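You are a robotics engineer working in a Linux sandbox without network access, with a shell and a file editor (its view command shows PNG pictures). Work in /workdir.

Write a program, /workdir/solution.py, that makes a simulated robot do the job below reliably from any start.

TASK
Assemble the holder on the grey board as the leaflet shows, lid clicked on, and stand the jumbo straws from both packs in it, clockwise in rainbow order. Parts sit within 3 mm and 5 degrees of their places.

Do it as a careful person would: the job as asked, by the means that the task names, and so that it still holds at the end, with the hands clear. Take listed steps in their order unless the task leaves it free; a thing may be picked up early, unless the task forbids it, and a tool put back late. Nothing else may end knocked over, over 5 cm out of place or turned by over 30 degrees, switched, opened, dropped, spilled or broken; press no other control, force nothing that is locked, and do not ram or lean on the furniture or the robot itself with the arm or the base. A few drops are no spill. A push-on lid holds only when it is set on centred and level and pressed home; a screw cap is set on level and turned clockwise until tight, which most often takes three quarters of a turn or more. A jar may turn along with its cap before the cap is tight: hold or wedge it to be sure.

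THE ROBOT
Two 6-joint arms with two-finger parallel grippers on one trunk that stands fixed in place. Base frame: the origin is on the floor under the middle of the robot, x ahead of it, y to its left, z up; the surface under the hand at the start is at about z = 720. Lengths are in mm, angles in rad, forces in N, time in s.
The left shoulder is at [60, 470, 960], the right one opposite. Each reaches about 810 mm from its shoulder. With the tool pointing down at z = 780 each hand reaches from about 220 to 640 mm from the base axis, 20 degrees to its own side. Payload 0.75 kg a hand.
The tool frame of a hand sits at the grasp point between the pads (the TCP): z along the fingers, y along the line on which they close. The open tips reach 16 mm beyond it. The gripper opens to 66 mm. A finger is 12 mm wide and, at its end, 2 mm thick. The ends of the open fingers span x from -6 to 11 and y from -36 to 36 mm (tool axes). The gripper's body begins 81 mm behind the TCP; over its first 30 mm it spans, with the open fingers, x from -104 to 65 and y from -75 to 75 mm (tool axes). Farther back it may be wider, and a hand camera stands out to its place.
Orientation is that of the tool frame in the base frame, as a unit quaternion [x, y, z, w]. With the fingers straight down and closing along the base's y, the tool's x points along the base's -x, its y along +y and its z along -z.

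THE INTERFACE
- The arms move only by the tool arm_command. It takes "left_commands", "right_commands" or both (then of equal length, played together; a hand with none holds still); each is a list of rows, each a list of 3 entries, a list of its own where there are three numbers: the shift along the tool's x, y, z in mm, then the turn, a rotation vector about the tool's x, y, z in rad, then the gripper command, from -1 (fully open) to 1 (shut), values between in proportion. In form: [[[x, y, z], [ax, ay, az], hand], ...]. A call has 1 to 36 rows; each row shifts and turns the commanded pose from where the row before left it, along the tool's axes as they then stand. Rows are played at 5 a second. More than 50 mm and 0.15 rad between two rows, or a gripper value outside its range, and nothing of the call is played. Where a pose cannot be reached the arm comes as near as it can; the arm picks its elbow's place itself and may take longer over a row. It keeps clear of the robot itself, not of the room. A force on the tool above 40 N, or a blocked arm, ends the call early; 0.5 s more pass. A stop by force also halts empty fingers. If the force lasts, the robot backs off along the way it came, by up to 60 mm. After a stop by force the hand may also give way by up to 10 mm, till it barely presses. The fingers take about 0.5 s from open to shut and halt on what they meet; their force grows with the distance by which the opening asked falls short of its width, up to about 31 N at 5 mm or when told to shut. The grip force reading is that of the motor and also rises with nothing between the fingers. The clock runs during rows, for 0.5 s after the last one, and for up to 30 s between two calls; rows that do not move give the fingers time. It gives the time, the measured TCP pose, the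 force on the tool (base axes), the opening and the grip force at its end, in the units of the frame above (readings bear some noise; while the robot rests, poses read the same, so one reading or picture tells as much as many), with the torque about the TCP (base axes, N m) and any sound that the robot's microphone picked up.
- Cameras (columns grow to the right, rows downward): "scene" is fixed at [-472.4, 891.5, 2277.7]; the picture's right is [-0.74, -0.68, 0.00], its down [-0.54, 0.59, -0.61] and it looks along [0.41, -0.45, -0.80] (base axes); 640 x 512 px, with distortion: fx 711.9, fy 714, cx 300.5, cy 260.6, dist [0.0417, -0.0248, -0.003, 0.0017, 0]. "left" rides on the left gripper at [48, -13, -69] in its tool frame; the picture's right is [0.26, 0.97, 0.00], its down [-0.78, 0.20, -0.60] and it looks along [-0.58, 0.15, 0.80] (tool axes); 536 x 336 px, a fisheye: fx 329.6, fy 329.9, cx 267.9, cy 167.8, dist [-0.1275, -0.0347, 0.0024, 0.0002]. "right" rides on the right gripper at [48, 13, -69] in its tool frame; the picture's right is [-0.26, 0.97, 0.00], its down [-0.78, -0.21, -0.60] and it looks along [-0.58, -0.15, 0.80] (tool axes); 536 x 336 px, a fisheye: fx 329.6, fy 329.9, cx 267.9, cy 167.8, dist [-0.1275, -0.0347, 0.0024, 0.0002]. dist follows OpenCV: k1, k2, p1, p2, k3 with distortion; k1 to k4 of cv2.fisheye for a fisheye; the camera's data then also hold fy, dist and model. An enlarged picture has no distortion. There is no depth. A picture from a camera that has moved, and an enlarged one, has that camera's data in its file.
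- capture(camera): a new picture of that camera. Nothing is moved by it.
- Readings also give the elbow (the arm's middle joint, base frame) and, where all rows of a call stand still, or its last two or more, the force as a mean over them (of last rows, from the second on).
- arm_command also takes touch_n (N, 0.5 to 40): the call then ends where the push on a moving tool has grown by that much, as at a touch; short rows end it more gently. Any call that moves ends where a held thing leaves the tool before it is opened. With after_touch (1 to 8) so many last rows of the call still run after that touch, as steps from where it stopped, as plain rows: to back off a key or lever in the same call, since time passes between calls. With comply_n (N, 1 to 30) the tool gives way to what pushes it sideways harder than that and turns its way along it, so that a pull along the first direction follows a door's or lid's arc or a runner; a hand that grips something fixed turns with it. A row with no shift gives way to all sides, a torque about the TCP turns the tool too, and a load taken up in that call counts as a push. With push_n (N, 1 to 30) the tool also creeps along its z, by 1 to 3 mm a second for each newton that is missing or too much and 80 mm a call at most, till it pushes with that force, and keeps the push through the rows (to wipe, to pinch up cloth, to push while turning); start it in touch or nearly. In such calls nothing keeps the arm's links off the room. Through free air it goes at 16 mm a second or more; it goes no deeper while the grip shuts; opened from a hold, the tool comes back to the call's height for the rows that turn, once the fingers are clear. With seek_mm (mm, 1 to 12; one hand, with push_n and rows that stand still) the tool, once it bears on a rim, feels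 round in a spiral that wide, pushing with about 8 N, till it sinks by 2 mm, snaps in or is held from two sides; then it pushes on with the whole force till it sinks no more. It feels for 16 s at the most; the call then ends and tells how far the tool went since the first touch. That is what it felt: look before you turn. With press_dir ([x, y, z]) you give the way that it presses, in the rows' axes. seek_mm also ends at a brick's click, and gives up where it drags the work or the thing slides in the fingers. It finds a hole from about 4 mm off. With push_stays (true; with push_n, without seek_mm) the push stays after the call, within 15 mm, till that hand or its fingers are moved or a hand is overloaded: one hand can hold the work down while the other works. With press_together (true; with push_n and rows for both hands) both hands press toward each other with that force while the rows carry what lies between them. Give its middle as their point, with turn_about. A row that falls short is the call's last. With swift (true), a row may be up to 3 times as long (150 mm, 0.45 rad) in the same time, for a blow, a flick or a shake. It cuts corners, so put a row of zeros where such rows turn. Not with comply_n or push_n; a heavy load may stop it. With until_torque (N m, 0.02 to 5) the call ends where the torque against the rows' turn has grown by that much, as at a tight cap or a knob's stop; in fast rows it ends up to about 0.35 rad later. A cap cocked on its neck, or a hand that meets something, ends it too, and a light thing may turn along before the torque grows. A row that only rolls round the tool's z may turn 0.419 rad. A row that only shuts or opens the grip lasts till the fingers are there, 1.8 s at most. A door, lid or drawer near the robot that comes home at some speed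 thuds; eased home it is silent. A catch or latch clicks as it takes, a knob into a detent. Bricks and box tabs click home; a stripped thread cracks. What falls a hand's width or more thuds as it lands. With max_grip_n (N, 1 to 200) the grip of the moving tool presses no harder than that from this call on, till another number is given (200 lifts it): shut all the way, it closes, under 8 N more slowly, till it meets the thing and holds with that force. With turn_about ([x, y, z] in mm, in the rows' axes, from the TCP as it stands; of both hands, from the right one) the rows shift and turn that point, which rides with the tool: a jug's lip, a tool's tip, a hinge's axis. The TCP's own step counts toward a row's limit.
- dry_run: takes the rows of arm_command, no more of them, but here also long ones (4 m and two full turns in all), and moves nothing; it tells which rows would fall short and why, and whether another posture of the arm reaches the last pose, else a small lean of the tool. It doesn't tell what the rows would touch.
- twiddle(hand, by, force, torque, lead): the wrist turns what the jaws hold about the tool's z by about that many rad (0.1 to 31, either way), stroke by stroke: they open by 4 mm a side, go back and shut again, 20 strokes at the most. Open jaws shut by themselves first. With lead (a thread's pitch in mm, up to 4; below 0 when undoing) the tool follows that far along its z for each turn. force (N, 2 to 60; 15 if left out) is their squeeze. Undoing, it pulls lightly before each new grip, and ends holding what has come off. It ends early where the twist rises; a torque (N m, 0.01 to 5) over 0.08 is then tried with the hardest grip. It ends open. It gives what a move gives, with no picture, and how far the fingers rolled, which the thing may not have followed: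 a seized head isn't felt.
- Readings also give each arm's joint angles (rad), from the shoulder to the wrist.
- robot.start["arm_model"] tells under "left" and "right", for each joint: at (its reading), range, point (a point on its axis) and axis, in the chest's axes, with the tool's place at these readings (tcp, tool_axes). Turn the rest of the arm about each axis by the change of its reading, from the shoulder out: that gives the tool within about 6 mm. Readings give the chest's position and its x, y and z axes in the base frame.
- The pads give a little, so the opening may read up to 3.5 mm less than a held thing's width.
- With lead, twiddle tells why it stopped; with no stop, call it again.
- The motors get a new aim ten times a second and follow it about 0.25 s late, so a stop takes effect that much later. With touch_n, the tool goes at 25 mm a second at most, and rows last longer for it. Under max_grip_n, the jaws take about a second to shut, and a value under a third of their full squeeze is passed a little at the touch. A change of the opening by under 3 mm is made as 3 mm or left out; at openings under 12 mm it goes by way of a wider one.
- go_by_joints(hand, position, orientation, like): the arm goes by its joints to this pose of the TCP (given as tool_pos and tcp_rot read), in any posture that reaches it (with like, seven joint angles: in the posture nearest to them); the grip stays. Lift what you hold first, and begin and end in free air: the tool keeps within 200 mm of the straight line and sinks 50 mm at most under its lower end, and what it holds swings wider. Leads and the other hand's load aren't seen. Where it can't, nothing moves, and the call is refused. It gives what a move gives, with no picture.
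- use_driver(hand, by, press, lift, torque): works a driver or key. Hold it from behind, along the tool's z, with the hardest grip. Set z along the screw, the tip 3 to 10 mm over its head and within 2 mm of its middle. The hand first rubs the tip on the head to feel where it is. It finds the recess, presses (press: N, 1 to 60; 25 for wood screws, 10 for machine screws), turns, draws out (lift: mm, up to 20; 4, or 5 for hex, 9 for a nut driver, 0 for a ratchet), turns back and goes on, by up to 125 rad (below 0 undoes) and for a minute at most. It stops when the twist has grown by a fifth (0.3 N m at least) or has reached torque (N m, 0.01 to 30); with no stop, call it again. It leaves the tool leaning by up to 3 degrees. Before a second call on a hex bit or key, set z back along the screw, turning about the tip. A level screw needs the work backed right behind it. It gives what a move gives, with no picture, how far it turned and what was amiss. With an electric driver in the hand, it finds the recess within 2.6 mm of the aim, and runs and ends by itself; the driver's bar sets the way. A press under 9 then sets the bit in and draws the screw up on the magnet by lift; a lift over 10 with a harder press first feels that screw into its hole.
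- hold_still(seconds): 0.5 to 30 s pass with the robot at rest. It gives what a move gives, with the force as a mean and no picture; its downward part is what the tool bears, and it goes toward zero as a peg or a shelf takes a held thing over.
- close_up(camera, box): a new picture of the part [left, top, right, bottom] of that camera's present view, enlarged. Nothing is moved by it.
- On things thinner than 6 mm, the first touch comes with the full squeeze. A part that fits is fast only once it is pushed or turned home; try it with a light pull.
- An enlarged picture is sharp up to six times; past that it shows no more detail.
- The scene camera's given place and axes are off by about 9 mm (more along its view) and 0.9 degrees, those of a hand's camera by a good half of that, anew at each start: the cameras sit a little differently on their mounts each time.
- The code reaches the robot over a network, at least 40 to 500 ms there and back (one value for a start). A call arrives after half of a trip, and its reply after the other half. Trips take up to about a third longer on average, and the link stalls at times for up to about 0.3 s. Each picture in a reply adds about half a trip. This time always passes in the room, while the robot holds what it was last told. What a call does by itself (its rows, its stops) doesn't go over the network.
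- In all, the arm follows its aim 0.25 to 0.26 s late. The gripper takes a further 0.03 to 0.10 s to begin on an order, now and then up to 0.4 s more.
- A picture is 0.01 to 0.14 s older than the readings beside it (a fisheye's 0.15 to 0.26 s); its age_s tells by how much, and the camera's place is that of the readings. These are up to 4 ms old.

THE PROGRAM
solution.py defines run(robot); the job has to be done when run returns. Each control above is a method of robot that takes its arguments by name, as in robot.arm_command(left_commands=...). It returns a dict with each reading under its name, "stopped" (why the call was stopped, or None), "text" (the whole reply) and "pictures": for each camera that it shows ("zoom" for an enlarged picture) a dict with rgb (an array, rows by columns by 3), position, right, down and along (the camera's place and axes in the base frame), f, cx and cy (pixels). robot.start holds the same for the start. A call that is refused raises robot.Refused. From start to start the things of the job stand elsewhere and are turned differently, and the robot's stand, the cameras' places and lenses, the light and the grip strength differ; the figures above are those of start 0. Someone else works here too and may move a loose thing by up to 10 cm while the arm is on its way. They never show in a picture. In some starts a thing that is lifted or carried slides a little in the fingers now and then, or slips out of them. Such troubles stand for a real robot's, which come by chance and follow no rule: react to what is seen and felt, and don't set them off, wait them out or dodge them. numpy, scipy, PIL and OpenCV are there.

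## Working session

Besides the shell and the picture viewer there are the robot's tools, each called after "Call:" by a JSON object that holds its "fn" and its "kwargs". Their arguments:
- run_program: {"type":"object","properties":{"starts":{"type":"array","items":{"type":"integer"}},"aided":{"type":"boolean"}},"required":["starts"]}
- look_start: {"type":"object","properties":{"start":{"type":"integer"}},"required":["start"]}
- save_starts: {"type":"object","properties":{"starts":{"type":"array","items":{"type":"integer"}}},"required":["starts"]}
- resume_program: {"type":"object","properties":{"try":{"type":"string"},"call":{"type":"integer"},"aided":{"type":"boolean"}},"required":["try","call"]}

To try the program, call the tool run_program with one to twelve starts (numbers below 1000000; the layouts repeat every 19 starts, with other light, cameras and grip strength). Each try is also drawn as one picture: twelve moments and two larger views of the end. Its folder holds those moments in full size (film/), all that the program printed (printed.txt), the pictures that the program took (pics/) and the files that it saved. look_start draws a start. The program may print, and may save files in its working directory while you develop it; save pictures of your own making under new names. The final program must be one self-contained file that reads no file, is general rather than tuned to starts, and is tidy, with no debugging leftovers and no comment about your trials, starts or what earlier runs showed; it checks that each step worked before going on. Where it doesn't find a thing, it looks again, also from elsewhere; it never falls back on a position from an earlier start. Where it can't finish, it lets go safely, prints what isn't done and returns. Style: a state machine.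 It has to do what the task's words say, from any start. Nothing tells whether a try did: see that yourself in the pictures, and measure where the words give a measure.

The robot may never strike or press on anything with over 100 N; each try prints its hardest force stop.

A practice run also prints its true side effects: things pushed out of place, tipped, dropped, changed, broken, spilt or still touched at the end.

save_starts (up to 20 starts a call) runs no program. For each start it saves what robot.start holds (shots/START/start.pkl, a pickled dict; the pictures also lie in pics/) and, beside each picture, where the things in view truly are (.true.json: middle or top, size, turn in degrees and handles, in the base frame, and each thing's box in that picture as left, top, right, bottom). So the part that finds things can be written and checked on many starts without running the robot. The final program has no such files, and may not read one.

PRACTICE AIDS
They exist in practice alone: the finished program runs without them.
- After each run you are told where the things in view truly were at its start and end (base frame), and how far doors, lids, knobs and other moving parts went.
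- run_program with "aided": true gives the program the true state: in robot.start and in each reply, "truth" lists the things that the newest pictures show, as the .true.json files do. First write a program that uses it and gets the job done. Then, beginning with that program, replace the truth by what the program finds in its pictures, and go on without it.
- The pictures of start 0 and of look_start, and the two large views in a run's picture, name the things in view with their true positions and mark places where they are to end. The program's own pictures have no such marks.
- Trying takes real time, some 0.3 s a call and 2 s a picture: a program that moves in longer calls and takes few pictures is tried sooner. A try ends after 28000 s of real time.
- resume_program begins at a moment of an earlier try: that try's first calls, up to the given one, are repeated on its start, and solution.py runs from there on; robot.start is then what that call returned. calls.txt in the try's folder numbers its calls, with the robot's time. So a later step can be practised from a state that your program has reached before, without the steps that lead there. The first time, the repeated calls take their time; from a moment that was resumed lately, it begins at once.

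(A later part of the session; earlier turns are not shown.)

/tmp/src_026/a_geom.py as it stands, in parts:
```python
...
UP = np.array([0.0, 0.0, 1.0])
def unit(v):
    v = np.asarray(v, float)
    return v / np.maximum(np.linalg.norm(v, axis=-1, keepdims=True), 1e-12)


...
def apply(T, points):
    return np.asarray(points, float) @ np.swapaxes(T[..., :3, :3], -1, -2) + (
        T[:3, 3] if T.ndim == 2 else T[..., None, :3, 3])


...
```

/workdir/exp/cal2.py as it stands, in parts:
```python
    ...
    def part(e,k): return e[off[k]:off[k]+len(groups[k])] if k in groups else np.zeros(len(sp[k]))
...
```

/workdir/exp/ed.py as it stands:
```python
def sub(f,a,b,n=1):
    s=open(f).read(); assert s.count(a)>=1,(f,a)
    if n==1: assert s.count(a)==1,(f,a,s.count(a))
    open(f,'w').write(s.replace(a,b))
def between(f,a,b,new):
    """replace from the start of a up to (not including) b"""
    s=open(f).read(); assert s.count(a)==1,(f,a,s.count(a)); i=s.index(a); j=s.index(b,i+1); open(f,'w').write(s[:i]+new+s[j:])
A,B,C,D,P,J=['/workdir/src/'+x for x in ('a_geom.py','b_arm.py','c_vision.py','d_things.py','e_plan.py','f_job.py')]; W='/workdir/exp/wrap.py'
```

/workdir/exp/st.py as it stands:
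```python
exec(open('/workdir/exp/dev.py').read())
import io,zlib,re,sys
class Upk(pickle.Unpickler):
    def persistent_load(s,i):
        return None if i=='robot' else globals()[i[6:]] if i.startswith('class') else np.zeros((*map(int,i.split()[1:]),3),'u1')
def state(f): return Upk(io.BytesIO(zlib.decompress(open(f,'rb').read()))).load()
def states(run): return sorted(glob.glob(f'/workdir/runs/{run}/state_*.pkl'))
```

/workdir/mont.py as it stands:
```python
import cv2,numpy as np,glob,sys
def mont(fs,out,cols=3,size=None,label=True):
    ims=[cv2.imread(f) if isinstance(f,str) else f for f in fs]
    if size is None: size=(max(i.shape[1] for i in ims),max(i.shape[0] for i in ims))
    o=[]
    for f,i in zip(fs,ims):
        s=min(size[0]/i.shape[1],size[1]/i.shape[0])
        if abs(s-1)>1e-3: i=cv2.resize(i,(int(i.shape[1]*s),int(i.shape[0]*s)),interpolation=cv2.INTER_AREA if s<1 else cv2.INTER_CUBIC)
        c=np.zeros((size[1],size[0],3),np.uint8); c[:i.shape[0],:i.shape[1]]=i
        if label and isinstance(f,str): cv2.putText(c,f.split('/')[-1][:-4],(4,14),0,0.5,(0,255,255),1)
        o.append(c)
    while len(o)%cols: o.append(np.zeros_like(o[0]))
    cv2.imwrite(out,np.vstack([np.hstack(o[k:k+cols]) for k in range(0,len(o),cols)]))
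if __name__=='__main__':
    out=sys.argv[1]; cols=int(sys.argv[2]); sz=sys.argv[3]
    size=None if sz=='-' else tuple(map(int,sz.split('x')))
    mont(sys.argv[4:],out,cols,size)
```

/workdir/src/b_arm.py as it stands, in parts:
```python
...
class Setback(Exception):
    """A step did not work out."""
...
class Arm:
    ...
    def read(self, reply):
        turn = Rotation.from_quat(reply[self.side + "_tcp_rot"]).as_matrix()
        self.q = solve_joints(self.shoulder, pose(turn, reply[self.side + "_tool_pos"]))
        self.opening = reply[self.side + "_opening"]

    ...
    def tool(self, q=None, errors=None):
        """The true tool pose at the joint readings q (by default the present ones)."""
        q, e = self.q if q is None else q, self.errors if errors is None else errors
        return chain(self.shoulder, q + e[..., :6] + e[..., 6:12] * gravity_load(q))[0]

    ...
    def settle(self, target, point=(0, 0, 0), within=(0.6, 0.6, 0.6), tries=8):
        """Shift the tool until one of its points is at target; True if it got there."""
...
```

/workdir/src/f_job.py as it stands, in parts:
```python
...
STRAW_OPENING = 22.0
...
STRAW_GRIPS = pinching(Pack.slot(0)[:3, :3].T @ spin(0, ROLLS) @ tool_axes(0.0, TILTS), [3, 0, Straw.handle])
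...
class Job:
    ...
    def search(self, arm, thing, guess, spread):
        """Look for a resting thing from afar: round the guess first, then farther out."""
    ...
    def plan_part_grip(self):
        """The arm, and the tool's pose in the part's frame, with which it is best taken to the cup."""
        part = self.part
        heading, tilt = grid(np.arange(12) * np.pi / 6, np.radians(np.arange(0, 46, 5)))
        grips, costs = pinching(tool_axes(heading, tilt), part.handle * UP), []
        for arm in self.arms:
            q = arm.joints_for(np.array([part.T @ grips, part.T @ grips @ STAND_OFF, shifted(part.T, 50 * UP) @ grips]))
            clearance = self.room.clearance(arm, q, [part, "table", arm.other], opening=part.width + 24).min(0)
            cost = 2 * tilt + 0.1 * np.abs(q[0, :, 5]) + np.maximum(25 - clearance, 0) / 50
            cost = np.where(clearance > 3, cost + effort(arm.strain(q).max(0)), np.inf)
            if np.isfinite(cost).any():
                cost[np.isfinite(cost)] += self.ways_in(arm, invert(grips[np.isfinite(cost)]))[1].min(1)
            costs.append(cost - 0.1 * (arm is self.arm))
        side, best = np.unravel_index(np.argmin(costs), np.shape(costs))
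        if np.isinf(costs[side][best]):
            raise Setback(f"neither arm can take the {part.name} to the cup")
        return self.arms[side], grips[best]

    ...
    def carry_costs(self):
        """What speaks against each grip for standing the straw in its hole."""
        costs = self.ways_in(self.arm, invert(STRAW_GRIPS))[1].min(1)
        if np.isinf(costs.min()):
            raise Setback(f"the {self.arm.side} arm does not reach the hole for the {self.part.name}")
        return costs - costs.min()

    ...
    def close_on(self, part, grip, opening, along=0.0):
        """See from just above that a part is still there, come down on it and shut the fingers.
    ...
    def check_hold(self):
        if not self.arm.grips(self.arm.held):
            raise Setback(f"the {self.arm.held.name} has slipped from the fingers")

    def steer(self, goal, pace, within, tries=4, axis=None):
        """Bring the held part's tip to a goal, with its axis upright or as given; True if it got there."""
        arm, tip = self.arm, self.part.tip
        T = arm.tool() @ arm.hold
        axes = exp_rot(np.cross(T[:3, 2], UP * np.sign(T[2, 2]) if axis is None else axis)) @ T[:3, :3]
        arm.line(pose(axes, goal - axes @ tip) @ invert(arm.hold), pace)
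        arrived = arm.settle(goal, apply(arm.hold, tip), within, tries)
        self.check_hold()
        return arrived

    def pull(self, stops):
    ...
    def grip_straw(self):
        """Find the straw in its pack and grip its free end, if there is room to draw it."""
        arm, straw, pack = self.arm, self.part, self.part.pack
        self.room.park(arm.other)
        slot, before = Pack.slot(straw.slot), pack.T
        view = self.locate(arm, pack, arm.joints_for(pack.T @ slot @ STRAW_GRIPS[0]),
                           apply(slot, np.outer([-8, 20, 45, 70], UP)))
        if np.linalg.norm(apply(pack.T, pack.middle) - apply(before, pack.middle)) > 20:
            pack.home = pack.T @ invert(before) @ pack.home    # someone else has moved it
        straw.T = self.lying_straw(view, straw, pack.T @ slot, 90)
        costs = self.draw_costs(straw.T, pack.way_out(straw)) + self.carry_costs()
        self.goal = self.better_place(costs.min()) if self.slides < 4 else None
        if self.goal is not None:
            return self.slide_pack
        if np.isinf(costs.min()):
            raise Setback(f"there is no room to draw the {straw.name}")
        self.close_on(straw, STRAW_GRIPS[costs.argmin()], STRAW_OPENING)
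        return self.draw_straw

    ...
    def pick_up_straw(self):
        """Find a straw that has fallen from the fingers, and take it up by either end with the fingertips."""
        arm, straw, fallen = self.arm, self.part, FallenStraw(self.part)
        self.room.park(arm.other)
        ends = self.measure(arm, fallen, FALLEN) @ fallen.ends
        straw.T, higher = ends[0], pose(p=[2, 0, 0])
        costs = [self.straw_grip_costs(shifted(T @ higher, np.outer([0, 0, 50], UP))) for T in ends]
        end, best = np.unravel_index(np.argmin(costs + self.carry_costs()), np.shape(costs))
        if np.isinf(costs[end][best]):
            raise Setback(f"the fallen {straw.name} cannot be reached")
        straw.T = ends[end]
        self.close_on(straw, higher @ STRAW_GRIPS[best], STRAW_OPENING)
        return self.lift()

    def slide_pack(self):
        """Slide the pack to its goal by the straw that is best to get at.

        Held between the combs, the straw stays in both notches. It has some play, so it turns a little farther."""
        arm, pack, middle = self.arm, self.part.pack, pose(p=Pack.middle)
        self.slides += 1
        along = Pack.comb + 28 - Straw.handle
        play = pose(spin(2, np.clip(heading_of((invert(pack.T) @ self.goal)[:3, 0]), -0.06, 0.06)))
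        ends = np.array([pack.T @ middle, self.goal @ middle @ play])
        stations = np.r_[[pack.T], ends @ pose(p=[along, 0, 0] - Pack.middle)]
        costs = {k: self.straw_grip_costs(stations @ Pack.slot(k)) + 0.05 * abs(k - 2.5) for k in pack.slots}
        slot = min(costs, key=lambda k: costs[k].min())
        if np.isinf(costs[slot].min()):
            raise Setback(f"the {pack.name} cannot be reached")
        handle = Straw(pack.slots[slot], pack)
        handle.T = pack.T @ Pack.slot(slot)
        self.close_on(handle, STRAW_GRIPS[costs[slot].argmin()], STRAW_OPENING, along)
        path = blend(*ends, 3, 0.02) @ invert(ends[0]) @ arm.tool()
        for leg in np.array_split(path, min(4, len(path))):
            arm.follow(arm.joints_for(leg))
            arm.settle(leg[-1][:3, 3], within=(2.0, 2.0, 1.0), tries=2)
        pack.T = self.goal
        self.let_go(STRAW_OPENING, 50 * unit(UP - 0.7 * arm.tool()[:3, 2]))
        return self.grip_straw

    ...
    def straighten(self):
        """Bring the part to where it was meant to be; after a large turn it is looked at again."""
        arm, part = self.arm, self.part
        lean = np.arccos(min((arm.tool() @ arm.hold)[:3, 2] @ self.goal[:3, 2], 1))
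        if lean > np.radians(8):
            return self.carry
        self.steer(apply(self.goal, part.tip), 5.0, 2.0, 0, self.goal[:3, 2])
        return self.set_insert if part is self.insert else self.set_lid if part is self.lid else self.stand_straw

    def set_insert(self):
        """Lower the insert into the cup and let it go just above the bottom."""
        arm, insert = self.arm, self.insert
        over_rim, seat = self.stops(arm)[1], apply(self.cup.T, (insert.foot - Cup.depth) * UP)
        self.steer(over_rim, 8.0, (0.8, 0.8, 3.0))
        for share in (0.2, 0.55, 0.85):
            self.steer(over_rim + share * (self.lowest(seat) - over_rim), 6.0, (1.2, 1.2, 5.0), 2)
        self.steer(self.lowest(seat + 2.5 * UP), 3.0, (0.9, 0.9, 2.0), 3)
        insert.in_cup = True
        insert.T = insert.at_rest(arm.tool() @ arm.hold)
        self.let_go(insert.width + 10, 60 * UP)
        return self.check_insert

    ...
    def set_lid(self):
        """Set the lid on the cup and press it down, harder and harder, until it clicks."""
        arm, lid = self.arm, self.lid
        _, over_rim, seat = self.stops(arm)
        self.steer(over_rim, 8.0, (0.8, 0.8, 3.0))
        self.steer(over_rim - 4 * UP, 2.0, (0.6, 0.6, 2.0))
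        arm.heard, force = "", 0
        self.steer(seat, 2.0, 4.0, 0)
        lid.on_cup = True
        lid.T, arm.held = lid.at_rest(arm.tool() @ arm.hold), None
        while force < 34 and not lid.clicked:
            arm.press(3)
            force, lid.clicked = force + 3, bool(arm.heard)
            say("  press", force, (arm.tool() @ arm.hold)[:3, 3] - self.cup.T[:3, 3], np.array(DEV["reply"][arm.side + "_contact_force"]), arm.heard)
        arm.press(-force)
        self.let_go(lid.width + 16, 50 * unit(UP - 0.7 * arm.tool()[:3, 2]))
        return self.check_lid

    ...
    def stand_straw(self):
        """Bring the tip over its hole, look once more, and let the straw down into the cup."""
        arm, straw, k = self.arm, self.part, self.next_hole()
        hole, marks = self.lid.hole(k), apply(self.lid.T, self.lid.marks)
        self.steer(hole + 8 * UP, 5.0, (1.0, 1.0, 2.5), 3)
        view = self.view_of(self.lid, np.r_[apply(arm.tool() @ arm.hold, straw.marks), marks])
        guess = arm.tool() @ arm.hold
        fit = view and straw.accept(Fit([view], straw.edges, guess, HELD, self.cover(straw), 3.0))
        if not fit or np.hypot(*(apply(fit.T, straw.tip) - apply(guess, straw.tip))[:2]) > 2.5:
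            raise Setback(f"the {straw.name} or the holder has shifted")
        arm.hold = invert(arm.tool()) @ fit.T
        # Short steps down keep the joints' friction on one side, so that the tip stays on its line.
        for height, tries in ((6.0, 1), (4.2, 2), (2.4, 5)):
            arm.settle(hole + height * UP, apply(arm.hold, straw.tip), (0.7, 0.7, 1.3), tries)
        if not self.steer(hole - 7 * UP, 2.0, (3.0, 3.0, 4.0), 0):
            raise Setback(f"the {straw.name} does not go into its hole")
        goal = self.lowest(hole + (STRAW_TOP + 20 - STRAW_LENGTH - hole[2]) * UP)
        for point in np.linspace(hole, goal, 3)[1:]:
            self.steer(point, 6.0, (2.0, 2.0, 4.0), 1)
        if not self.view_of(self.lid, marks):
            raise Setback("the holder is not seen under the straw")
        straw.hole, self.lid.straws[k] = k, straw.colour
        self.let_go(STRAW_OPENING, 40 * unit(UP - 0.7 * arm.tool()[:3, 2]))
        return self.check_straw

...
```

```bash
cd /workdir; cat src/e_plan.py
```

```text
# ------------------------------------------------- keeping clear and looking

JOINT_COST = np.array([1.0, 1.0, 1.0, 0.5, 0.5, 0.4])


def joint_line(a, b, step=0.05):
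    count = 1 + int(np.linalg.norm((b - a) * JOINT_COST) / step)
    return np.linspace(a, b, count + 1)[1:]


class Room:
    """The arms and all that they must keep clear of."""

    def __init__(self, arms, things):
        self.arms, self.things, self.chance = arms, things, np.random.default_rng(0)
        self.margin = 45.0    # less once the arms are calibrated
        self.variety = 0.0    # how much chance counts in the choice of a view
        self.robot = [block(pose(), (-400, -640, 0), (170, 640, 835)),
                      block(pose(), (-200, -130, 0), (90, 130, 2000))]
        self.robot += [drum(upright(*arm.shoulder), 75, -200, -30) for arm in arms]
        self.keep_above(990.0)

    def keep_above(self, height):
        """Take the table to be this high: things that are not found yet may stand on it."""
        self.table = block(pose(), (0, -2000, 0), (2000, 2000, height))

    def solids(self, ignore=()):
        """What stands in the room, but for the things to ignore ("table" may be one of them)."""
        away = [*ignore, *(arm.held for arm in self.arms)]
        return self.robot + [self.table] * ("table" not in away) + [
            solid for thing in self.things if thing.T is not None and thing not in away
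            for solid in thing.solids()]

    def gap(self, points, ignore=()):
        return np.min([solid.distance(points) for solid in self.solids(ignore)], axis=0)

    @staticmethod
    def gap_to(arm, points, loaded=True):
        middles, radii = arm.balls(arm.q, loaded=loaded)
        return (cdist(points.reshape(-1, 3), middles) - radii).min(1).reshape(points.shape[:-1])

    def clearance(self, arm, q, ignore=(), **shape):
        """The arm's least distance from anything at joint readings q; -inf where q is NaN."""
        valid = np.isfinite(q).all(-1)
        clearance = np.full(valid.shape, -np.inf)
        if valid.any():
            middles, radii = arm.balls(q[valid], **shape)
            gap = self.gap(middles, ignore)
            if arm.other not in ignore:
                gap = np.minimum(gap, self.gap_to(arm.other, middles) - 20)
            clearance[valid] = (gap - radii).min(-1)
        return clearance

    def route(self, arm, goal):
        """Joint readings at which a short free way to the goal bends, and the goal."""
        ends = np.array([arm.q, goal])
        room_at_ends = self.clearance(arm, ends)

        def free(a, b):
            q = joint_line(a, b, 0.03)
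            near = room_at_ends - 3 + 60 * cdist(q * JOINT_COST, ends * JOINT_COST)
            return (self.clearance(arm, q) > np.minimum(near.min(1), self.margin)).all()

        if free(arm.q, goal):
            return [goal]
        raised = [arm.joints_for(shifted(T, rise * UP - back * T[:3, 2]))
                  for T in arm.tool(ends) for rise, back in ((60, 0), (130, 0), (0, 80), (100, 100))]
        for scatter in (0.25, 0.4, 0.6):
            between = arm.q + self.chance.random((250, 1)) * (goal - arm.q)
            nodes = np.r_[raised, arm.joints_for(arm.tool(
                between + scatter * self.chance.normal(size=between.shape)))]
            nodes = np.r_[ends, nodes[self.clearance(arm, nodes) > self.margin][:60]]
            lengths, passed = cdist(nodes * JOINT_COST, nodes * JOINT_COST) + 0.2, {}
            for _ in range(150):
                before, way = dijkstra(lengths, indices=1, return_predecessors=True)[1], [0]
                while before[way[-1]] >= 0:
                    way.append(before[way[-1]])
                if len(way) == 1:
                    break
                for i, j in zip(way, way[1:]):
                    if not passed.setdefault((i, j), (i, j) in passed or free(nodes[i], nodes[j])):
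                        lengths[i, j] = lengths[j, i] = 0
                        break
                else:
                    return nodes[way[1:]]
        raise Setback(f"the {arm.side} arm finds no free way")

    def go(self, arm, goal):
        if not np.isfinite(goal).all():
            raise Setback(f"a pose is out of the {arm.side} arm's reach")
        for q in self.route(arm, goal):
            arm.follow(joint_line(arm.q, q))

    def park(self, arm):
        goal = arm.joints_for(pose(tool_axes(0.0, 0.0), [330, 400 * arm.sign, 1080]))
        if np.abs(goal - arm.q).max() > 0.1:
            self.go(arm, goal)

    def back_off(self, arm):
        """Raise a hand that is among the things until it is clear of them, as far as it can reach."""
        if self.clearance(arm, arm.q) < self.margin:
            T = arm.tool()
            q = arm.joints_for(np.array([shifted(T, rise * UP) for rise in range(10, 170, 10)]))
            q = q[np.isfinite(np.cumsum(q.sum(1)))]
            clear = (self.clearance(arm, q) > 3) & (np.arange(len(q)) >= 4)
            if len(q):
                arm.follow(q[:clear.argmax() + 1] if clear.any() else q)

    def watch(self, arm, points, distances, slopes, ignore=(), avoid=(), prefer=None):
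        """Bring the hand's camera to where it sees the points best.

        slopes: degrees by which it may look down. avoid: camera poses whose direction it should
        not repeat. prefer: a further cost of the joint readings and camera poses."""
        heading, slope, roll, distance = grid(np.arange(24) * np.pi / 12, np.radians(slopes),
                                              np.arange(12) * np.pi / 6, distances)
        axes = spin(2, heading) @ spin(1, np.pi / 2 + slope) @ spin(2, roll)
        cams = pose(axes, (points.min(0) + points.max(0)) / 2 - distance[:, None] * axes[..., 2])
        q = arm.joints_for(cams @ invert(arm.eye()))
        keep = (arm.strain(q) < 0.65) & (self.clearance(arm, q) > self.margin + 8)
        if not keep.any():
            raise Setback(f"the {arm.side} arm finds no place to look from")
        q, cams = q[keep], cams[keep]
        X = apply(invert(cams), points)
        seen = (np.abs(X[..., :2]) < 0.48 * X[..., 2:]).all(-1) & ~arm.behind_fingers(X)
        eyes, which = np.unique(cams[:, :3, 3].round(), axis=0, return_inverse=True)
        steps = np.r_[8:100:7, 110:260:25][:, None]
        sights = points[:, None] + steps * unit(eyes[:, None] - points)[:, :, None]
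        gap = np.minimum(self.gap(sights, (*ignore, "table")), self.gap_to(arm.other, sights, False))
        seen &= (gap.min(-1) > 0)[which]
        cost = 8 * (1 - seen.mean(1)) + 0.5 * np.linalg.norm((q - arm.q) * JOINT_COST, axis=1)
        for cam in avoid:
            cost += 8 * np.clip((cams[:, :3, 2] @ cam[:3, 2] - 0.55) / 0.45, 0, 1)
        cost += self.variety * self.chance.random(len(eyes))[which]
        self.go(arm, q[np.argmin(cost + (prefer(q, cams) if prefer else 0))])


# ------------------------------------------------------------- calibration

class Calibration:
    """The arms' reading errors and the places of resting things, fitted to all sightings."""

    def __init__(self, arms):
        self.arms, self.sightings = arms, []

    def add(self, thing, view, fit):
        """Take in a sighting; its doubt is that of the picture and of the play in the arm."""
        seen = invert(view.cam) @ fit.T
        play = np.array([untwist(invert(seen) @ twist(x) @ seen)
                         for x in np.diag([0.002] * 3 + [0.4] * 3)])
        doubt = np.linalg.inv(fit.weight / 4 + 1e-4 * np.eye(6)) + play.T @ play
        self.sightings.append([view.arm, thing, view.q, seen, np.linalg.cholesky(np.linalg.inv(doubt)).T])
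        if thing.T is None:
            thing.T = thing.at_rest(fit.T)
        if self.solve()[-1] > 3:
            # The thing has been moved: the earlier sightings belong to its earlier place.
            earlier = copy.copy(thing)
            for sighting in self.sightings[:-1]:
                sighting[1] = earlier if sighting[1] is thing else sighting[1]
            thing.T = thing.at_rest(fit.T)
            self.solve()

    def solve(self):
        """Update arms and things. Gives each sighting's misfit, in standard deviations."""
        things = list(dict.fromkeys(sighting[1] for sighting in self.sightings))
        side = np.array([self.arms.index(sighting[0]) for sighting in self.sightings])
        which = np.array([things.index(sighting[1]) for sighting in self.sightings])
        q, seen, whiten = (np.array([sighting[k] for sighting in self.sightings]) for k in (2, 3, 4))
        heights, count = np.array([thing.height for thing in things]), 2 * len(ERROR_SPREAD)

        def unpack(x):
            px, py, yaw = x[count:].reshape(-1, 3).T
            return x[:count].reshape(2, -1) * ERROR_SPREAD, upright(px, py, heights, yaw)

        def misfits(x):
            errors, places = unpack(x)
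            cams = np.zeros_like(seen)
            for k, arm in enumerate(self.arms):
                cams[side == k] = arm.tool(q[side == k], errors[k]) @ arm.eye(errors[k])
            return (whiten @ untwist(invert(cams @ seen) @ places[which])[..., None])[..., 0]

        def residuals(x):
            misfit = misfits(x)
            softened = misfit / (1 + (misfit ** 2).mean(1, keepdims=True) / 4) ** 0.25
            return np.r_[softened.ravel(), x[:count], 1e-2 * (x[count:] - start[count:])]

        start = np.r_[np.ravel([arm.errors / ERROR_SPREAD for arm in self.arms]),
                      np.ravel([[*thing.T[:2, 3], heading_of(thing.T[:3, 0])] for thing in things])]
        x = least_squares(residuals, start, x_scale="jac", max_nfev=25).x
        errors, places = unpack(x)
        for arm, error in zip(self.arms, errors):
            arm.errors = error
        for thing, T in zip(things, places):
            thing.T = T
        return np.sqrt((misfits(x) ** 2).mean(1))
```

```bash
cd /workdir; python - <<'E'
import re,glob
from mont import mont
fs=[]
for run in ['031_start22','031_start48','031_start33','031_start44']:
    L=open(f'runs/{run}/log.txt').read().split('\n')
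    for i,l in enumerate(L):
        m=re.search(r'stayed ([23])',l)
        if m:
            for k in range(int(m[1]),1,-1):
                print(run,L[i-k][:110]); fs.append(f"runs/{run}/o{int(re.search(r' v([0-9]+)',L[i-k])[1]):03d}.jpg")
mont(fs[:20],'/tmp/m.png',5,(340,340))
E
```

```text
031_start22 [272]   v57 left right pack: no sweep hit
031_start22 [470]   v88 right left pack: no sweep hit
031_start22 [542]   v100 left right pack: no sweep hit
031_start22 [545]   v101 left right pack: no sweep hit
031_start22 [649]   v119 left right pack: no sweep hit
031_start22 [757]   v137 left right pack: no sweep hit
031_start22 [811]   v146 right left pack: no sweep hit
031_start48 [219]   v49 right left pack: no sweep hit
031_start48 [271]   v58 left right pack: no sweep hit
031_start48 [274]   v59 left right pack: no sweep hit
031_start48 [470]   v89 right left pack: no sweep hit
031_start48 [525]   v98 left right pack: no sweep hit
031_start48 [689]   v124 right left pack: BAD share 1.00 n 27 at [312.1 344.5 737. ] off [ 0.   0.   1.  47.4  5.4  0. ]
031_start48 [692]   v125 right left pack: BAD share 1.00 n 29 at [312.3 344.5 737. ] off [ 0.   0.   1.1 47.5  5.3 -0. ]
031_start48 [799]   v143 right left pack: no sweep hit
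031_start33 [271]   v57 left right pack: no sweep hit
031_start33 [274]   v58 left right pack: no sweep hit
031_start33 [476]   v87 right left pack: no sweep hit
031_start33 [855]   v142 right left pack: no sweep hit
031_start44 [295]   v59 left right pack: no sweep hit
031_start44 [436]   v79 left right pack: no sweep hit
031_start44 [604]   v106 right left pack: no sweep hit
031_start44 [662]   v115 left right pack: no sweep hit
031_start44 [772]   v133 left right pack: no sweep hit
031_start44 [835]   v142 right left pack: no sweep hit
```

View /tmp/m.png

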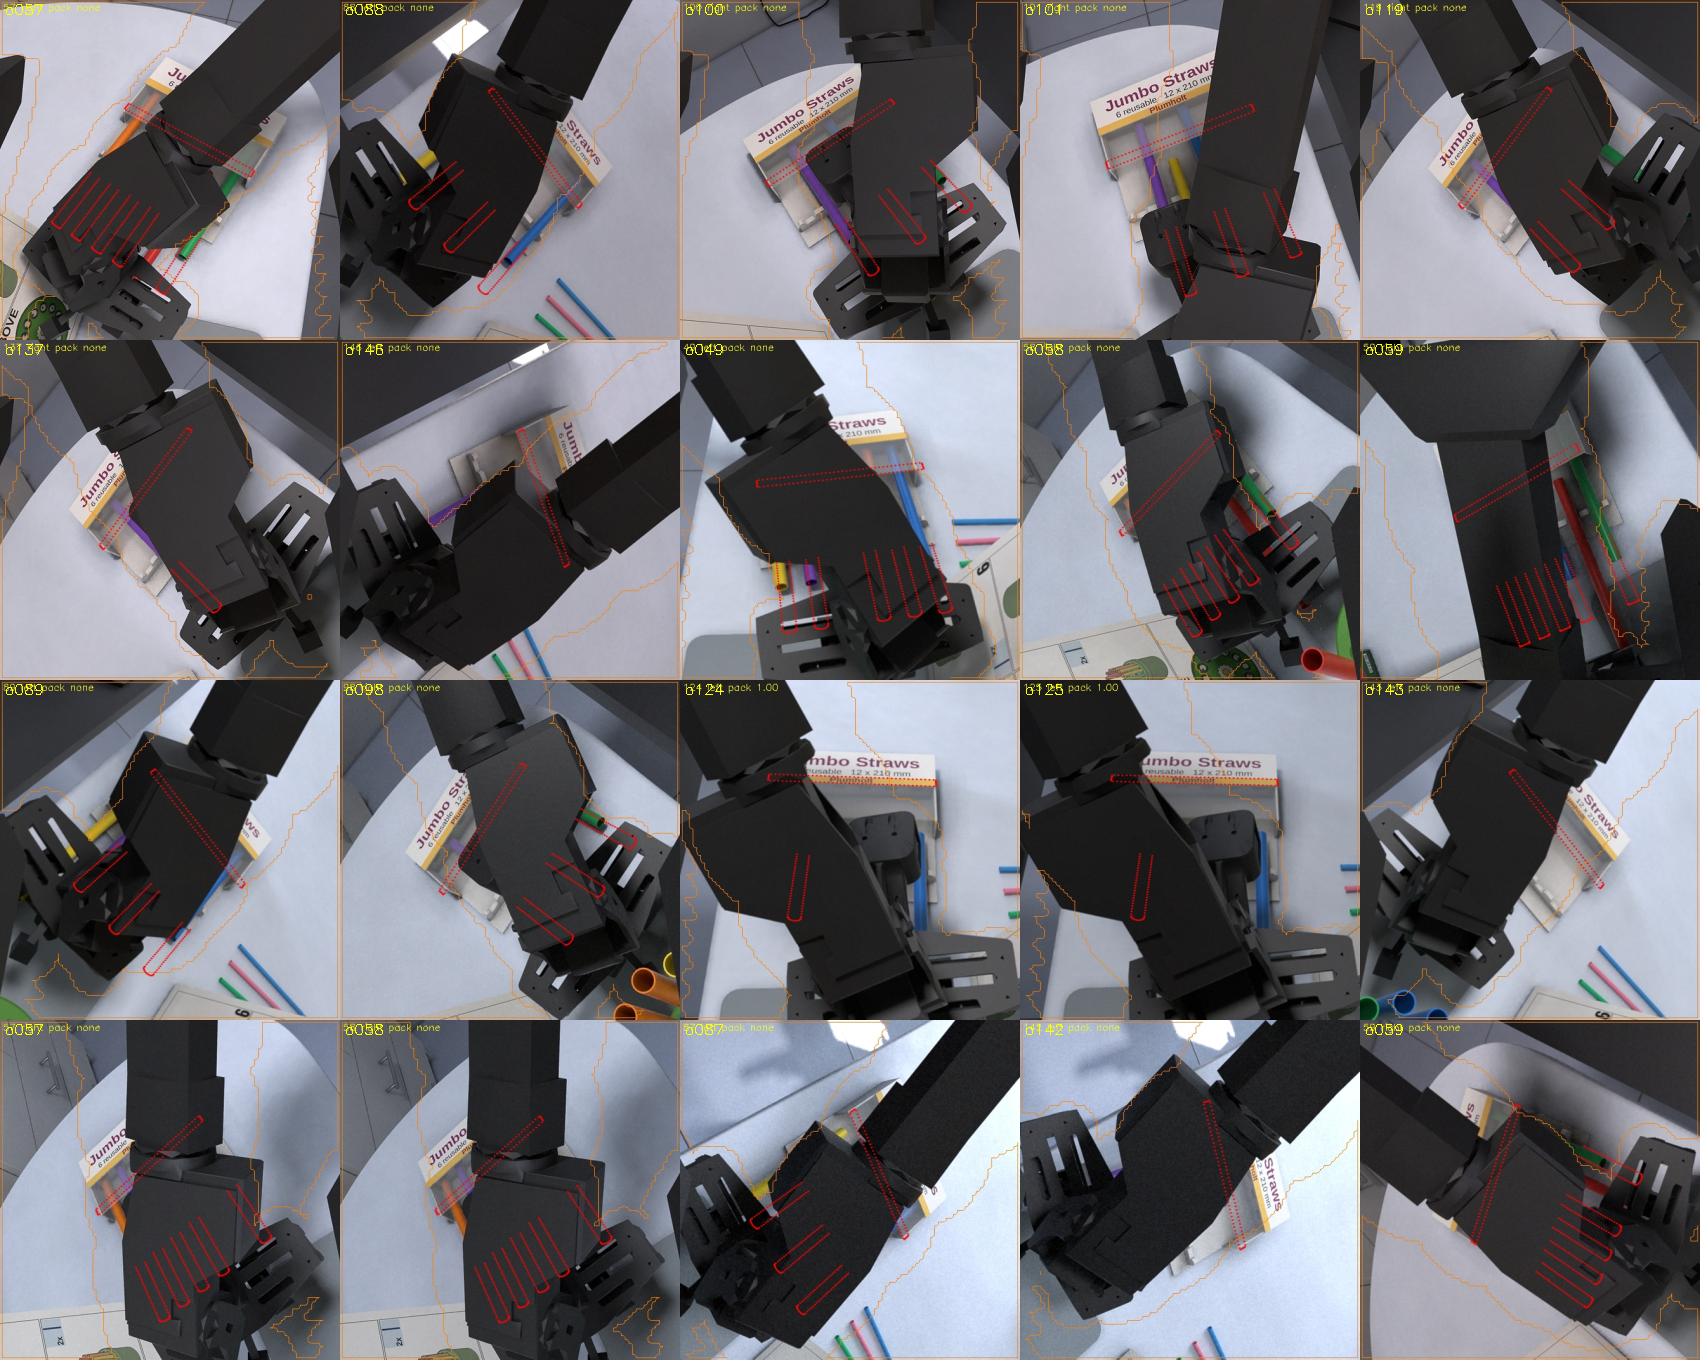

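```bash
cd /workdir; python - <<'E'
exec(open('exp/ed.py').read())
sub(P,'''        steps = np.r_[8:100:7, 110:260:25][:, None]
        sights = points[:, None] + steps * unit(eyes[:, None] - points)[:, :, None]
''','''        rays = (eyes[:, None] - points)[:, :, None]
        steps = np.minimum(np.r_[8:100:7, 110:260:25, 270:550:40], np.linalg.norm(rays, axis=-1))
        sights = points[:, None] + steps[..., None] * unit(rays)
''')
sub(P,'''        self.variety = 0.0    # how much chance counts in the choice of a view
''','''        self.variety = 0.0    # how much chance counts in a choice, so that a new attempt differs
''')
sub(P,'''    def solids(self, ignore=()):
        """What stands''','''    def pick(self, costs):
        """The index of the cheapest of some grips or postures."""
        return np.argmin(costs + 0.15 * self.variety * self.chance.random(np.shape(costs)))

    def solids(self, ignore=()):
        """What stands''')
sub(J,"self.close_on(straw, STRAW_GRIPS[costs.argmin()], STRAW_OPENING)","self.close_on(straw, STRAW_GRIPS[self.room.pick(costs)], STRAW_OPENING)")
sub(J,"np.unravel_index(np.argmin(costs + self.carry_costs()), np.shape(costs))","np.unravel_index(self.room.pick(costs + self.carry_costs()), np.shape(costs))")
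sub(J,"STRAW_GRIPS[costs[slot].argmin()], STRAW_OPENING, along)","STRAW_GRIPS[self.room.pick(costs[slot])], STRAW_OPENING, along)")
sub(J,"side, best = np.unravel_index(np.argmin(costs), np.shape(costs))","side, best = np.unravel_index(self.room.pick(np.array(costs)), np.shape(costs))")
E
cat exp/miss.py; python exp/miss.py 031 2>&1 | tail -40
```

```text
exec(open('/workdir/exp/st.py').read())
np.set_printoptions(precision=1)
rows=[]
for d in sorted(glob.glob(f'/workdir/runs/{sys.argv[1]}_start*')):
    run=os.path.basename(d); S=states(run); M=pickle.load(open(d+'/moves.pkl','rb')); calls=[int(os.path.basename(f).split('_')[1]) for f in S]
    for i,f in enumerate(S[:-1]):
        if not f.endswith('stand_straw.pkl'): continue
        j2,name,c1=state(S[i+1]); job,_,c0=state(f); arm=job.arm; hold=j2.arm.hold; hole=job.lid.hole(job.next_hole())
        ms=[m for m in M if c0<m['call']<=c1 and m['side']==arm.side]
        k=[k for k,m in enumerate(ms) if m['rows']>=4 and k>0 and apply(ms[k-1]['T']@hold,job.part.tip)[2]-hole[2]<4.5]
        if not k: continue
        k=k[0]; a,b=ms[k-1],ms[k]
        tip=lambda m:apply(m['T']@hold,job.part.tip)-hole
        r=unit((hole-arm.shoulder)*[1,1,0]); B=np.array([r,np.cross(UP,r)*arm.sign,UP])
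        rows.append((name=='recover',run[-2:],b['call'],arm.side[0],B@tip(a),B@tip(b),(b['aim']-a['aim'])*1e3,(b['q']-a['q'])*1e3,a['lean'],b['lean'],B@np.array(b['F']),B@arm.tool()[:3,2]))
pickle.dump(rows,open('/tmp/miss.pkl','wb'))
for r in rows:
    if r[0]: print(*r[1:8],r[8],r[10])
print()
for r in [r for r in rows if not r[0]][::9]: print(*r[1:8],r[8],r[10])
H=np.array([r[5] for r in rows if not r[0]]); print(len(H),H.mean(0),H.std(0))
21 775 r [0.8 0.1 3.2] [ -2.2   0.6 -12.3] [  0.6 -12.8  40.5  39.6 -20.2 -50.5] [ -2.1   0.5  47.4  46.1 -18.3 -60.6] [-1.   0.6  1.   1.  -0.9 -1. ] [8.2 2.6 1. ]
21 918 r [ 0.1 -0.3  2.7] [ 2.6 -1.1 -0.5] [ -4.9  40.1  13.5 -18.   -9.4  26.1] [  0.4   6.5   2.4 -18.2  -8.9  19. ] [ 1. -1.  1. -1. -1.  1.] [-2.   0.3  6.3]
22 494 l [-0.3  0.3  2.1] [ 2.  -3.  -0.5] [ -8.7  19.9 -22.2  14.  -10.4  -5.6] [-11.2  11.9 -13.2   5.2 -13.8 -18.2] [-0.3  1.   1.  -1.  -1.   1. ] [-4.2 -1.   5.2]
33 750 l [-0.3 -0.3  2.1] [ 3.9 -2.3  0.6] [  6.9   8.7  39.8 -33.2   6.1  49.3] [  0.4   2.8  16.1 -38.2  -3.9  36.6] [-1.  1. -1.  1. -1. -1.] [ 0.8 -0.6  5. ]
51 342 r [-0.3 -2.6  1.8] [ 3.6 -0.4 -0.2] [ -8.7  16.1  52.1  69.3 -12.1 -77.5] [ -5.4  -0.3  20.7  68.8  -9.8 -75.6] [ 1.  -0.3 -1.  -1.  -1.   1. ] [3.9 1.4 6.3]
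51 483 r [-0.2 -0.5  3. ] [ 2.4 -0.5  0.2] [ -6.4  24.5  26.6 -16.    2.5  35.1] [ -1.2  -0.4  20.1 -29.6  -0.7  40.7] [ 1.   0.  -0.3 -0.1  1.   0. ] [1.3 0.1 6.2]
51 1070 r [-0.3  0.5  3.3] [ -1.8  -2.2 -11.8] [ -5.1 -41.3  87.5 -99.4 -27.8 121.8] [  -1.1  -15.8   84.5 -111.3  -31.9  143.5] [ 1.   0.6 -0.9 -0.4  1.   0.4] [10.7 -1.4 -1.4]
51 1100 r [ 1.1 -0.3  4.4] [ -2.   -1.5 -12.7] [ -5.6 -36.6  68.5 -69.9 -23.9  83.4] [  0.6   2.2  47.5 -57.3 -15.5  73.8] [ 1.  1. -1.  1.  1. -1.] [11.6 -2.2 -2.3]

21 250 l [ 0.5 -0.2  2.1] [-0.  -0.4 -7.9] [  6.5   9.8  12.1   9.5  -7.9 -25.2] [  1.3  13.1   9.9   8.9  -0.4 -25.4] [-0.9  1.   1.   1.   0.9 -1. ] [ 1.3 -0.4  2.1]
21 806 r [ 1.5 -1.3  2.2] [-1.6 -0.8 -7.5] [ -9.6 -26.2  60.6  53.4 -20.5 -56.9] [ -4.9  -8.8  49.2  47.4 -16.9 -54.1] [ 0.9  0.3 -1.  -1.   0.6  1. ] [13.9  2.6  1. ]
22 620 l [ 0.2 -0.4  2. ] [-0.7  0.2 -6.9] [  0.5  11.5  18.4 -18.8  -5.8  37.2] [  1.2  11.7  15.  -12.9  -1.9  30.9] [ 1.  1.  1. -1. -0.  1.] [1.2 0.8 2.3]
26 417 r [ 0.2 -0.4  2.8] [ 0.4  1.  -8.2] [  0.2  14.   15.8 -22.2  -2.7  34.3] [ -1.5  15.1  17.1 -27.1  -1.9  41.8] [-1.   0.9  1.  -1.  -1.   1. ] [ 0.3 -0.9  1.9]
33 236 l [-0.7  0.   3.6] [-0.9  0.5 -8.1] [  0.9   4.1  46.1  23.8 -11.8 -45.5] [  1.1   8.8  22.8  17.8  -6.1 -38.5] [ 1.   1.  -1.   0.9 -1.  -0.1] [-0.1 -1.7  1.4]
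33 824 r [-0.1  0.8  1.2] [ 0.6 -0.3 -5.6] [  5.6  15.9  15.7  10.8  -8.6 -25.8] [  2.2   8.9  10.7  11.6  -5.5 -21.8] [-0.2  0.4  1.   1.  -1.  -1. ] [1.2 0.7 2.7]
34 620 l [ 0.2 -0.3  2.9] [-0.2 -0.9 -6.2] [ -6.9  14.8  47.5 -38.3 -15.8  60. ] [ -4.4   2.4  29.5 -27.7  -8.4  55.7] [ 0.6  0.2 -1.   1.   0.6 -1. ] [ 0.4 -0.   2. ]
37 444 r [ 0.3 -0.4  3.5] [-0.4  0.1 -8.2] [  2.9  13.3  39.   19.8 -10.1 -43.2] [  5.8   5.2  27.4  14.8 -19.2 -39.2] [ 1.   0.6 -1.   0.2 -1.   1. ] [1.8 0.7 2.3]
42 240 l [ 0.3 -0.   3.7] [ 0.5 -0.4 -7.5] [ -0.5  26.2  18.2 -19.    9.4  35.1] [ -1.9   8.   24.  -27.7  -0.1  42.5] [-1.  -0.   1.  -1.  -0.8  1. ] [1.  0.2 1.7]
44 692 r [-0.6 -0.6  2.3] [ 0.1 -0.6 -6.2] [ -7.4  33.1  17.3  19.2  -1.1 -36.6] [ -0.3   8.6  19.1  19.4  -9.4 -33. ] [ 1.  -0.6  1.   0.9 -1.  -1. ] [ 0.7 -0.9  2.9]
48 494 l [-0.6 -0.1  1.9] [ 0.6 -0.2 -6.9] [ -1.5  19.9  11.9 -16.1  -0.7  33.4] [ -0.4  17.5  13.5 -20.6   0.5  38.8] [-0.7  0.8  1.  -1.  -0.9  1. ] [-0.2  0.9  2.9]
49 302 r [-0.3  0.7  2. ] [ 0.7 -0.5 -5.6] [  2.5  16.   30.1  30.8  10.8 -42.4] [  0.1  18.3   7.6  21.8  11.3 -30.7] [-0.5  1.  -1.  -0.2  0.5 -0.1] [1.  0.1 2.5]
49 849 l [-0.2 -0.1  1.4] [ 0.1 -2.2 -6.6] [  9.   31.4  17.4 -25.7  12.1  40.9] [  0.5  11.8  21.  -32.1   7.1  46.5] [-1.  -0.6  1.  -1.  -1.   1. ] [0.1 0.3 2.6]
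51 749 r [-0.2 -0.7  2.7] [-1.2  1.3 -8.1] [ -5.6   0.2  53.9  43.1 -15.7 -52.6] [ -4.4   2.1  32.6  28.1 -11.9 -38.7] [-0.  1. -1. -1.  1.  1.] [-2.7  0.   1.9]
54 510 l [0.8 0.3 3.2] [ 0.1  0.1 -7.3] [  0.1  10.1  18.1 -18.3  -5.2  30.5] [ -1.6  11.3  14.2 -11.7  -5.7  26.2] [ 0.2  1.   1.  -1.  -1.   1. ] [1.2 0.7 2.2]
134 [-0.3 -0.1 -8.3] [0.8 0.9 7. ]
```

```bash
cd /workdir; python - <<'E'
exec(open('exp/ed.py').read())
sub(J,'''        if not self.steer(hole - 7 * UP, 2.0, (3.0, 3.0, 4.0), 0):
            raise Setback(f"the {straw.name} does not go into its hole")
''','''        self.steer(hole - 7 * UP, 2.0)
        miss = apply(arm.tool() @ arm.hold, straw.tip) - hole
        if miss[2] > -3 or np.abs(miss[:2]).max() > 3.5:
            raise Setback(f"the {straw.name} does not go into its hole")
''')
sub(J,'''    def steer(self, goal, pace, within, tries=4, axis=None):
        """Bring the held part's tip to a goal, with its axis upright or as given; True if it got there."""''','''    def steer(self, goal, pace, within=1.0, tries=0, axis=None):
        """Bring the held part's tip to a goal, with its axis upright or as given."""''')
sub(J,'''        arrived = arm.settle(goal, apply(arm.hold, tip), within, tries)
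        self.check_hold()
        return arrived
''','''        arm.settle(goal, apply(arm.hold, tip), within, tries)
        self.check_hold()
''')
sub(J,"self.steer(apply(self.goal, part.tip), 5.0, 2.0, 0, self.goal[:3, 2])","self.steer(apply(self.goal, part.tip), 5.0, axis=self.goal[:3, 2])")
sub(J,"self.steer(over_rim, 8.0, (0.8, 0.8, 3.0))","self.steer(over_rim, 8.0, (0.8, 0.8, 3.0), 4)",2)
sub(J,"self.steer(over_rim - 4 * UP, 2.0, (0.6, 0.6, 2.0))","self.steer(over_rim - 4 * UP, 2.0, (0.6, 0.6, 2.0), 4)")
sub(J,"self.steer(seat, 2.0, 4.0, 0)","self.steer(seat, 2.0)")
E
grep -n "steer(" src/f_job.py; cat res.sh exp/x_w2.py; ls runs/031_start22/state_* | sed -n 14,40p; grep -il "slip\|left the tool" runs/*/log.txt | head -20
```

```text
312:    def steer(self, goal, pace, within=1.0, tries=0, axis=None):
547:        self.steer(apply(self.goal, part.tip), 5.0, axis=self.goal[:3, 2])
554:        self.steer(over_rim, 8.0, (0.8, 0.8, 3.0), 4)
556:            self.steer(over_rim + share * (self.lowest(seat) - over_rim), 6.0, (1.2, 1.2, 5.0), 2)
557:        self.steer(self.lowest(seat + 2.5 * UP), 3.0, (0.9, 0.9, 2.0), 3)
591:        self.steer(over_rim, 8.0, (0.8, 0.8, 3.0), 4)
592:        self.steer(over_rim - 4 * UP, 2.0, (0.6, 0.6, 2.0), 4)
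594:        self.steer(seat, 2.0)
623:        self.steer(hole + 8 * UP, 5.0, (1.0, 1.0, 2.5), 3)
633:        self.steer(hole - 7 * UP, 2.0)
639:            self.steer(point, 6.0, (2.0, 2.0, 4.0), 1)
#!/bin/bash
# res.sh runs/X/state_N_name.pkl [extra.py]
cd /workdir; python -c "
import base64,sys; print('RESUME = %r'%base64.b64encode(open('$1','rb').read()).decode())" > /tmp/resume.py
[ -n "$2" ] && cat $2 >> /tmp/resume.py
./mk.sh dev /tmp/resume.py
def on_resume(job, name):
    A = job.arm; O = A.other
    c = job.lid.T[:3, 3]
    pts = c + np.array([[0, 50, 0], [0, -200, -100], [0, -120, 150], [0, 0, -100], [0, -50, 100]]) * [1, -A.sign, 1]
    job.room.watch(O, pts, (380, 440), (15, 25, 35), [job.lid], prefer=lambda q, cams: 20 * np.abs(cams[:, 1, 2]))
    n = [0]
    def shot(tag):
        n[0] += 1
        v = O.look(pts, 10)
        cv2.imwrite(f's{n[0]:02d}.png', np.clip(v.picture['rgb'][..., ::-1] * 1.5, 0, 255).astype('u1'))
        f = job.lid.spot(v, job.lid.T, 60, job.lid.resting)
        print('shot', n[0], tag, A.tool()[:3, 3], f and f.T[:3, 3])
    shot('start')
    op = Job.pull
    def pull(self, stops):
        for T in stops:
            op(self, [T]); shot('pull')
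    Job.pull = pull
    Job.stayed = lambda s, x: True
    def carry(self):
        shot('lifted'); return None
    Job.carry = carry
runs/031_start22/state_0177_set_lid.pkl
runs/031_start22/state_0194_check_lid.pkl
runs/031_start22/state_0200_choose.pkl
runs/031_start22/state_0200_grip_straw.pkl
runs/031_start22/state_0213_draw_straw.pkl
runs/031_start22/state_0223_carry.pkl
runs/031_start22/state_0225_align.pkl
runs/031_start22/state_0231_straighten.pkl
runs/031_start22/state_0232_stand_straw.pkl
runs/031_start22/state_0249_check_straw.pkl
runs/031_start22/state_0251_choose.pkl
runs/031_start22/state_0251_grip_straw.pkl
runs/031_start22/state_0264_draw_straw.pkl
runs/031_start22/state_0277_carry.pkl
runs/031_start22/state_0279_align.pkl
runs/031_start22/state_0289_straighten.pkl
runs/031_start22/state_0290_stand_straw.pkl
runs/031_start22/state_0303_check_straw.pkl
runs/031_start22/state_0305_choose.pkl
runs/031_start22/state_0305_grip_straw.pkl
runs/031_start22/state_0309_slide_pack.pkl
runs/031_start22/state_0327_grip_straw.pkl
runs/031_start22/state_0338_draw_straw.pkl
runs/031_start22/state_0348_carry.pkl
runs/031_start22/state_0351_align.pkl
runs/031_start22/state_0357_straighten.pkl
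runs/031_start22/state_0358_stand_straw.pkl
runs/019_start17/log.txt
runs/019_start4/log.txt
```

```bash
cd /workdir; grep -n -i -B6 -A25 "slip\|left the tool" runs/019_start17/log.txt | cut -c1-150 | head -70;  grep -n -i -B4 -A8 "slip\|left the tool" runs/019_start4/log.txt | cut -c1-150 | head -40; grep -il "slid\|slip\|moved" runs/0[23]*/printed.txt | head; ls runs/031_start22/ | grep -v "^o[0-9]\|^state"
```

```text
75-[154]   v40 left cup: ok share 0.77 n 147 at [463.9  17.9 831.6] off [-0.  -0.1  1.7 -0.3 -0.   0.6]
76-[157]   v41 left lid: ok share 0.97 n 276 at [456.4 154.  748.7] off [-0.1 -0.1 -0.   0.4 -0.2  0.1]
77-[160]   v42 left track lid: ok share 0.97 n 228 at [456.1 154.3 748.8] off [-0.1  0.1  0.  -0.3 -0.3  0.2] 0.0s
78-[162]   settle True in 0: [ 0.2  0.8 -1.2] -> [ 0.2  0.8 -1.2]
79-[164]   settle True in 1: [ 1.6 -1.4  0.9] -> [-1.4  0.4 -0. ]
80-[165]   settle True in 0: [-0.4  0.8 -0.2] -> [-0.4  0.8 -0.2]
81:[167]   STOP arm_command stopped in row 5 (left hand): the held thing left the tool; the commanded pose is now the measured one
82:[168]   SETBACK the left arm stopped in row 5 (left hand): the held thing left the tool; the commanded pose is now the measured one
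83-[168] == recover lid t=326
84-[171] == choose lid t=330
85-[171] == pick_part lid t=330
86-[174]   v43 left cup: ok share 0.73 n 138 at [464.1  17.5 832. ] off [-0.1 -0.  -1.4  0.2  0.3  1. ]
87-[177]   v44 left lid: ok share 0.95 n 265 at [460.6 157.2 748.6] off [-0.1 -0.   0.2 -2.6  4.7  0. ]
88-[180]   v45 left track lid: ok share 0.97 n 229 at [460.8 157.3 748.7] off [-0.1  0.1  0.  -0.1  0.2  0.1] 0.0s
89-[184]   settle False in 2: [-0.3 -1.  -1.9] -> [0.7 0.4 1.8]
90-[186]   settle True in 1: [-0.1  0.1 -2.9] -> [-0.8  0.3 -0.4]
91-[187]   settle True in 0: [ 0.6 -0.2  0.4] -> [ 0.6 -0.2  0.4]
92-[189] == carry lid t=360
93-[191] == align lid t=368
94-[194]   v46 right track cup: ok share 0.87 n 123 at [464.3  17.9 830.6] off [ 0.2  0.   1.7 -0.4  0.  -0.4] 0.0s
95-[194]   v46 right track lid: ok share 0.83 n 169 at [433.4  51.4 881.3] off [ 0.   0.4 -0.3 -0.3  0.6 -7.9] 0.1s
96-[198]   v47 right track cup: ok share 0.64 n 56 at [465.2  16.9 830.2] off [ 0.  -0.  -0.6  0.7  1.2 -0.8] 0.1s
97-[198]   v47 right track lid: ok share 0.83 n 171 at [432.6  50.5 881.8] off [ 0.3 -0.1  0.1  0.2 -0.7 -6.9] 0.1s
98-[198]   fit/fuse v[46, 47] share 0.78 n 321 off [-0.  -0.1  0.   0.  -0.1  0. ] doubt 0.05
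99-[198]   hold [ 6.   0.4 26.9] r[  42.4 -159.9   -5.8] open 25.5
100-[198] == straighten lid t=395
101-[199]   settle True in 0: [-0.7  1.   0.2] -> [-0.7  1.   0.2]
102-[199] == set_lid lid t=397
103-[201]   settle True in 1: [ 0.4 -1.1  1.2] -> [-0.4 -0.1  1.3]
104-[202]   settle True in 0: [-0.4 -0.1 -0.6] -> [-0.4 -0.1 -0.6]
105-[203]   settle True in 0: [-0.2  0.2 -1.1] -> [-0.2  0.2 -1.1]
106-[204]   press 3 [ 0.3 -0.3 16.4] [ 0.7 -0.7  7.7] 
107-[205]   press 6 [ 0.3 -0.6 16.1] [ 4.2 -4.5 13.5] 
599-[889]   v154 left track lid: ok share 0.81 n 151 at [505.7 -47.1 846.3] off [ 0.1  0.2  0.1 -2.6 -0.6 -0.2] 0.2s
600-[889]   v154 left track blue straw of : BAD share 0.23 n 19 at [ 491.   -12.2 1084.6] off [ 1.3  9.5 -0.2 10.5 15.2  2.2] 0.1s
601-[892]   v155 left track lid: ok share 0.91 n 133 at [505.2 -47.4 847.1] off [ 0.2  0.1  0.3 -2.3 -1.1  0.6] 0.2s
602-[892]   v155 left track blue straw of : BAD share 0.04 n 3 at [ 504.4  -10.  1082.4] off [ 0.1  5.3 -0.   8.5  2.5  3.9] 0.1s
603:[895]   STOP arm_command stopped in row 11 (right hand): the held thing left the tool; the commanded pose is now the measured one
604-[895]   TEXT heard: thud
605:[896]   SETBACK the left arm stopped in row 11 (right hand): the held thing left the tool; the commanded pose is now the measured one
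606-[896] == recover blue straw of the right pack t=1698
607-[899] == choose blue straw of the right pack t=1700
608-[899]   SETBACK the blue straw of the right pack is lost
609-[899] == recover blue straw of the right pack t=1700
610-[901] == choose blue straw of the right pack t=1701
611-[901]   SETBACK the blue straw of the right pack is lost
612-[901] == recover blue straw of the right pack t=1701
613-[903] == choose blue straw of the right pack t=1702
calls.txt
film
film.png
log.txt
moves.pkl
pics
printed.txt
solution.py
views.pkl
```

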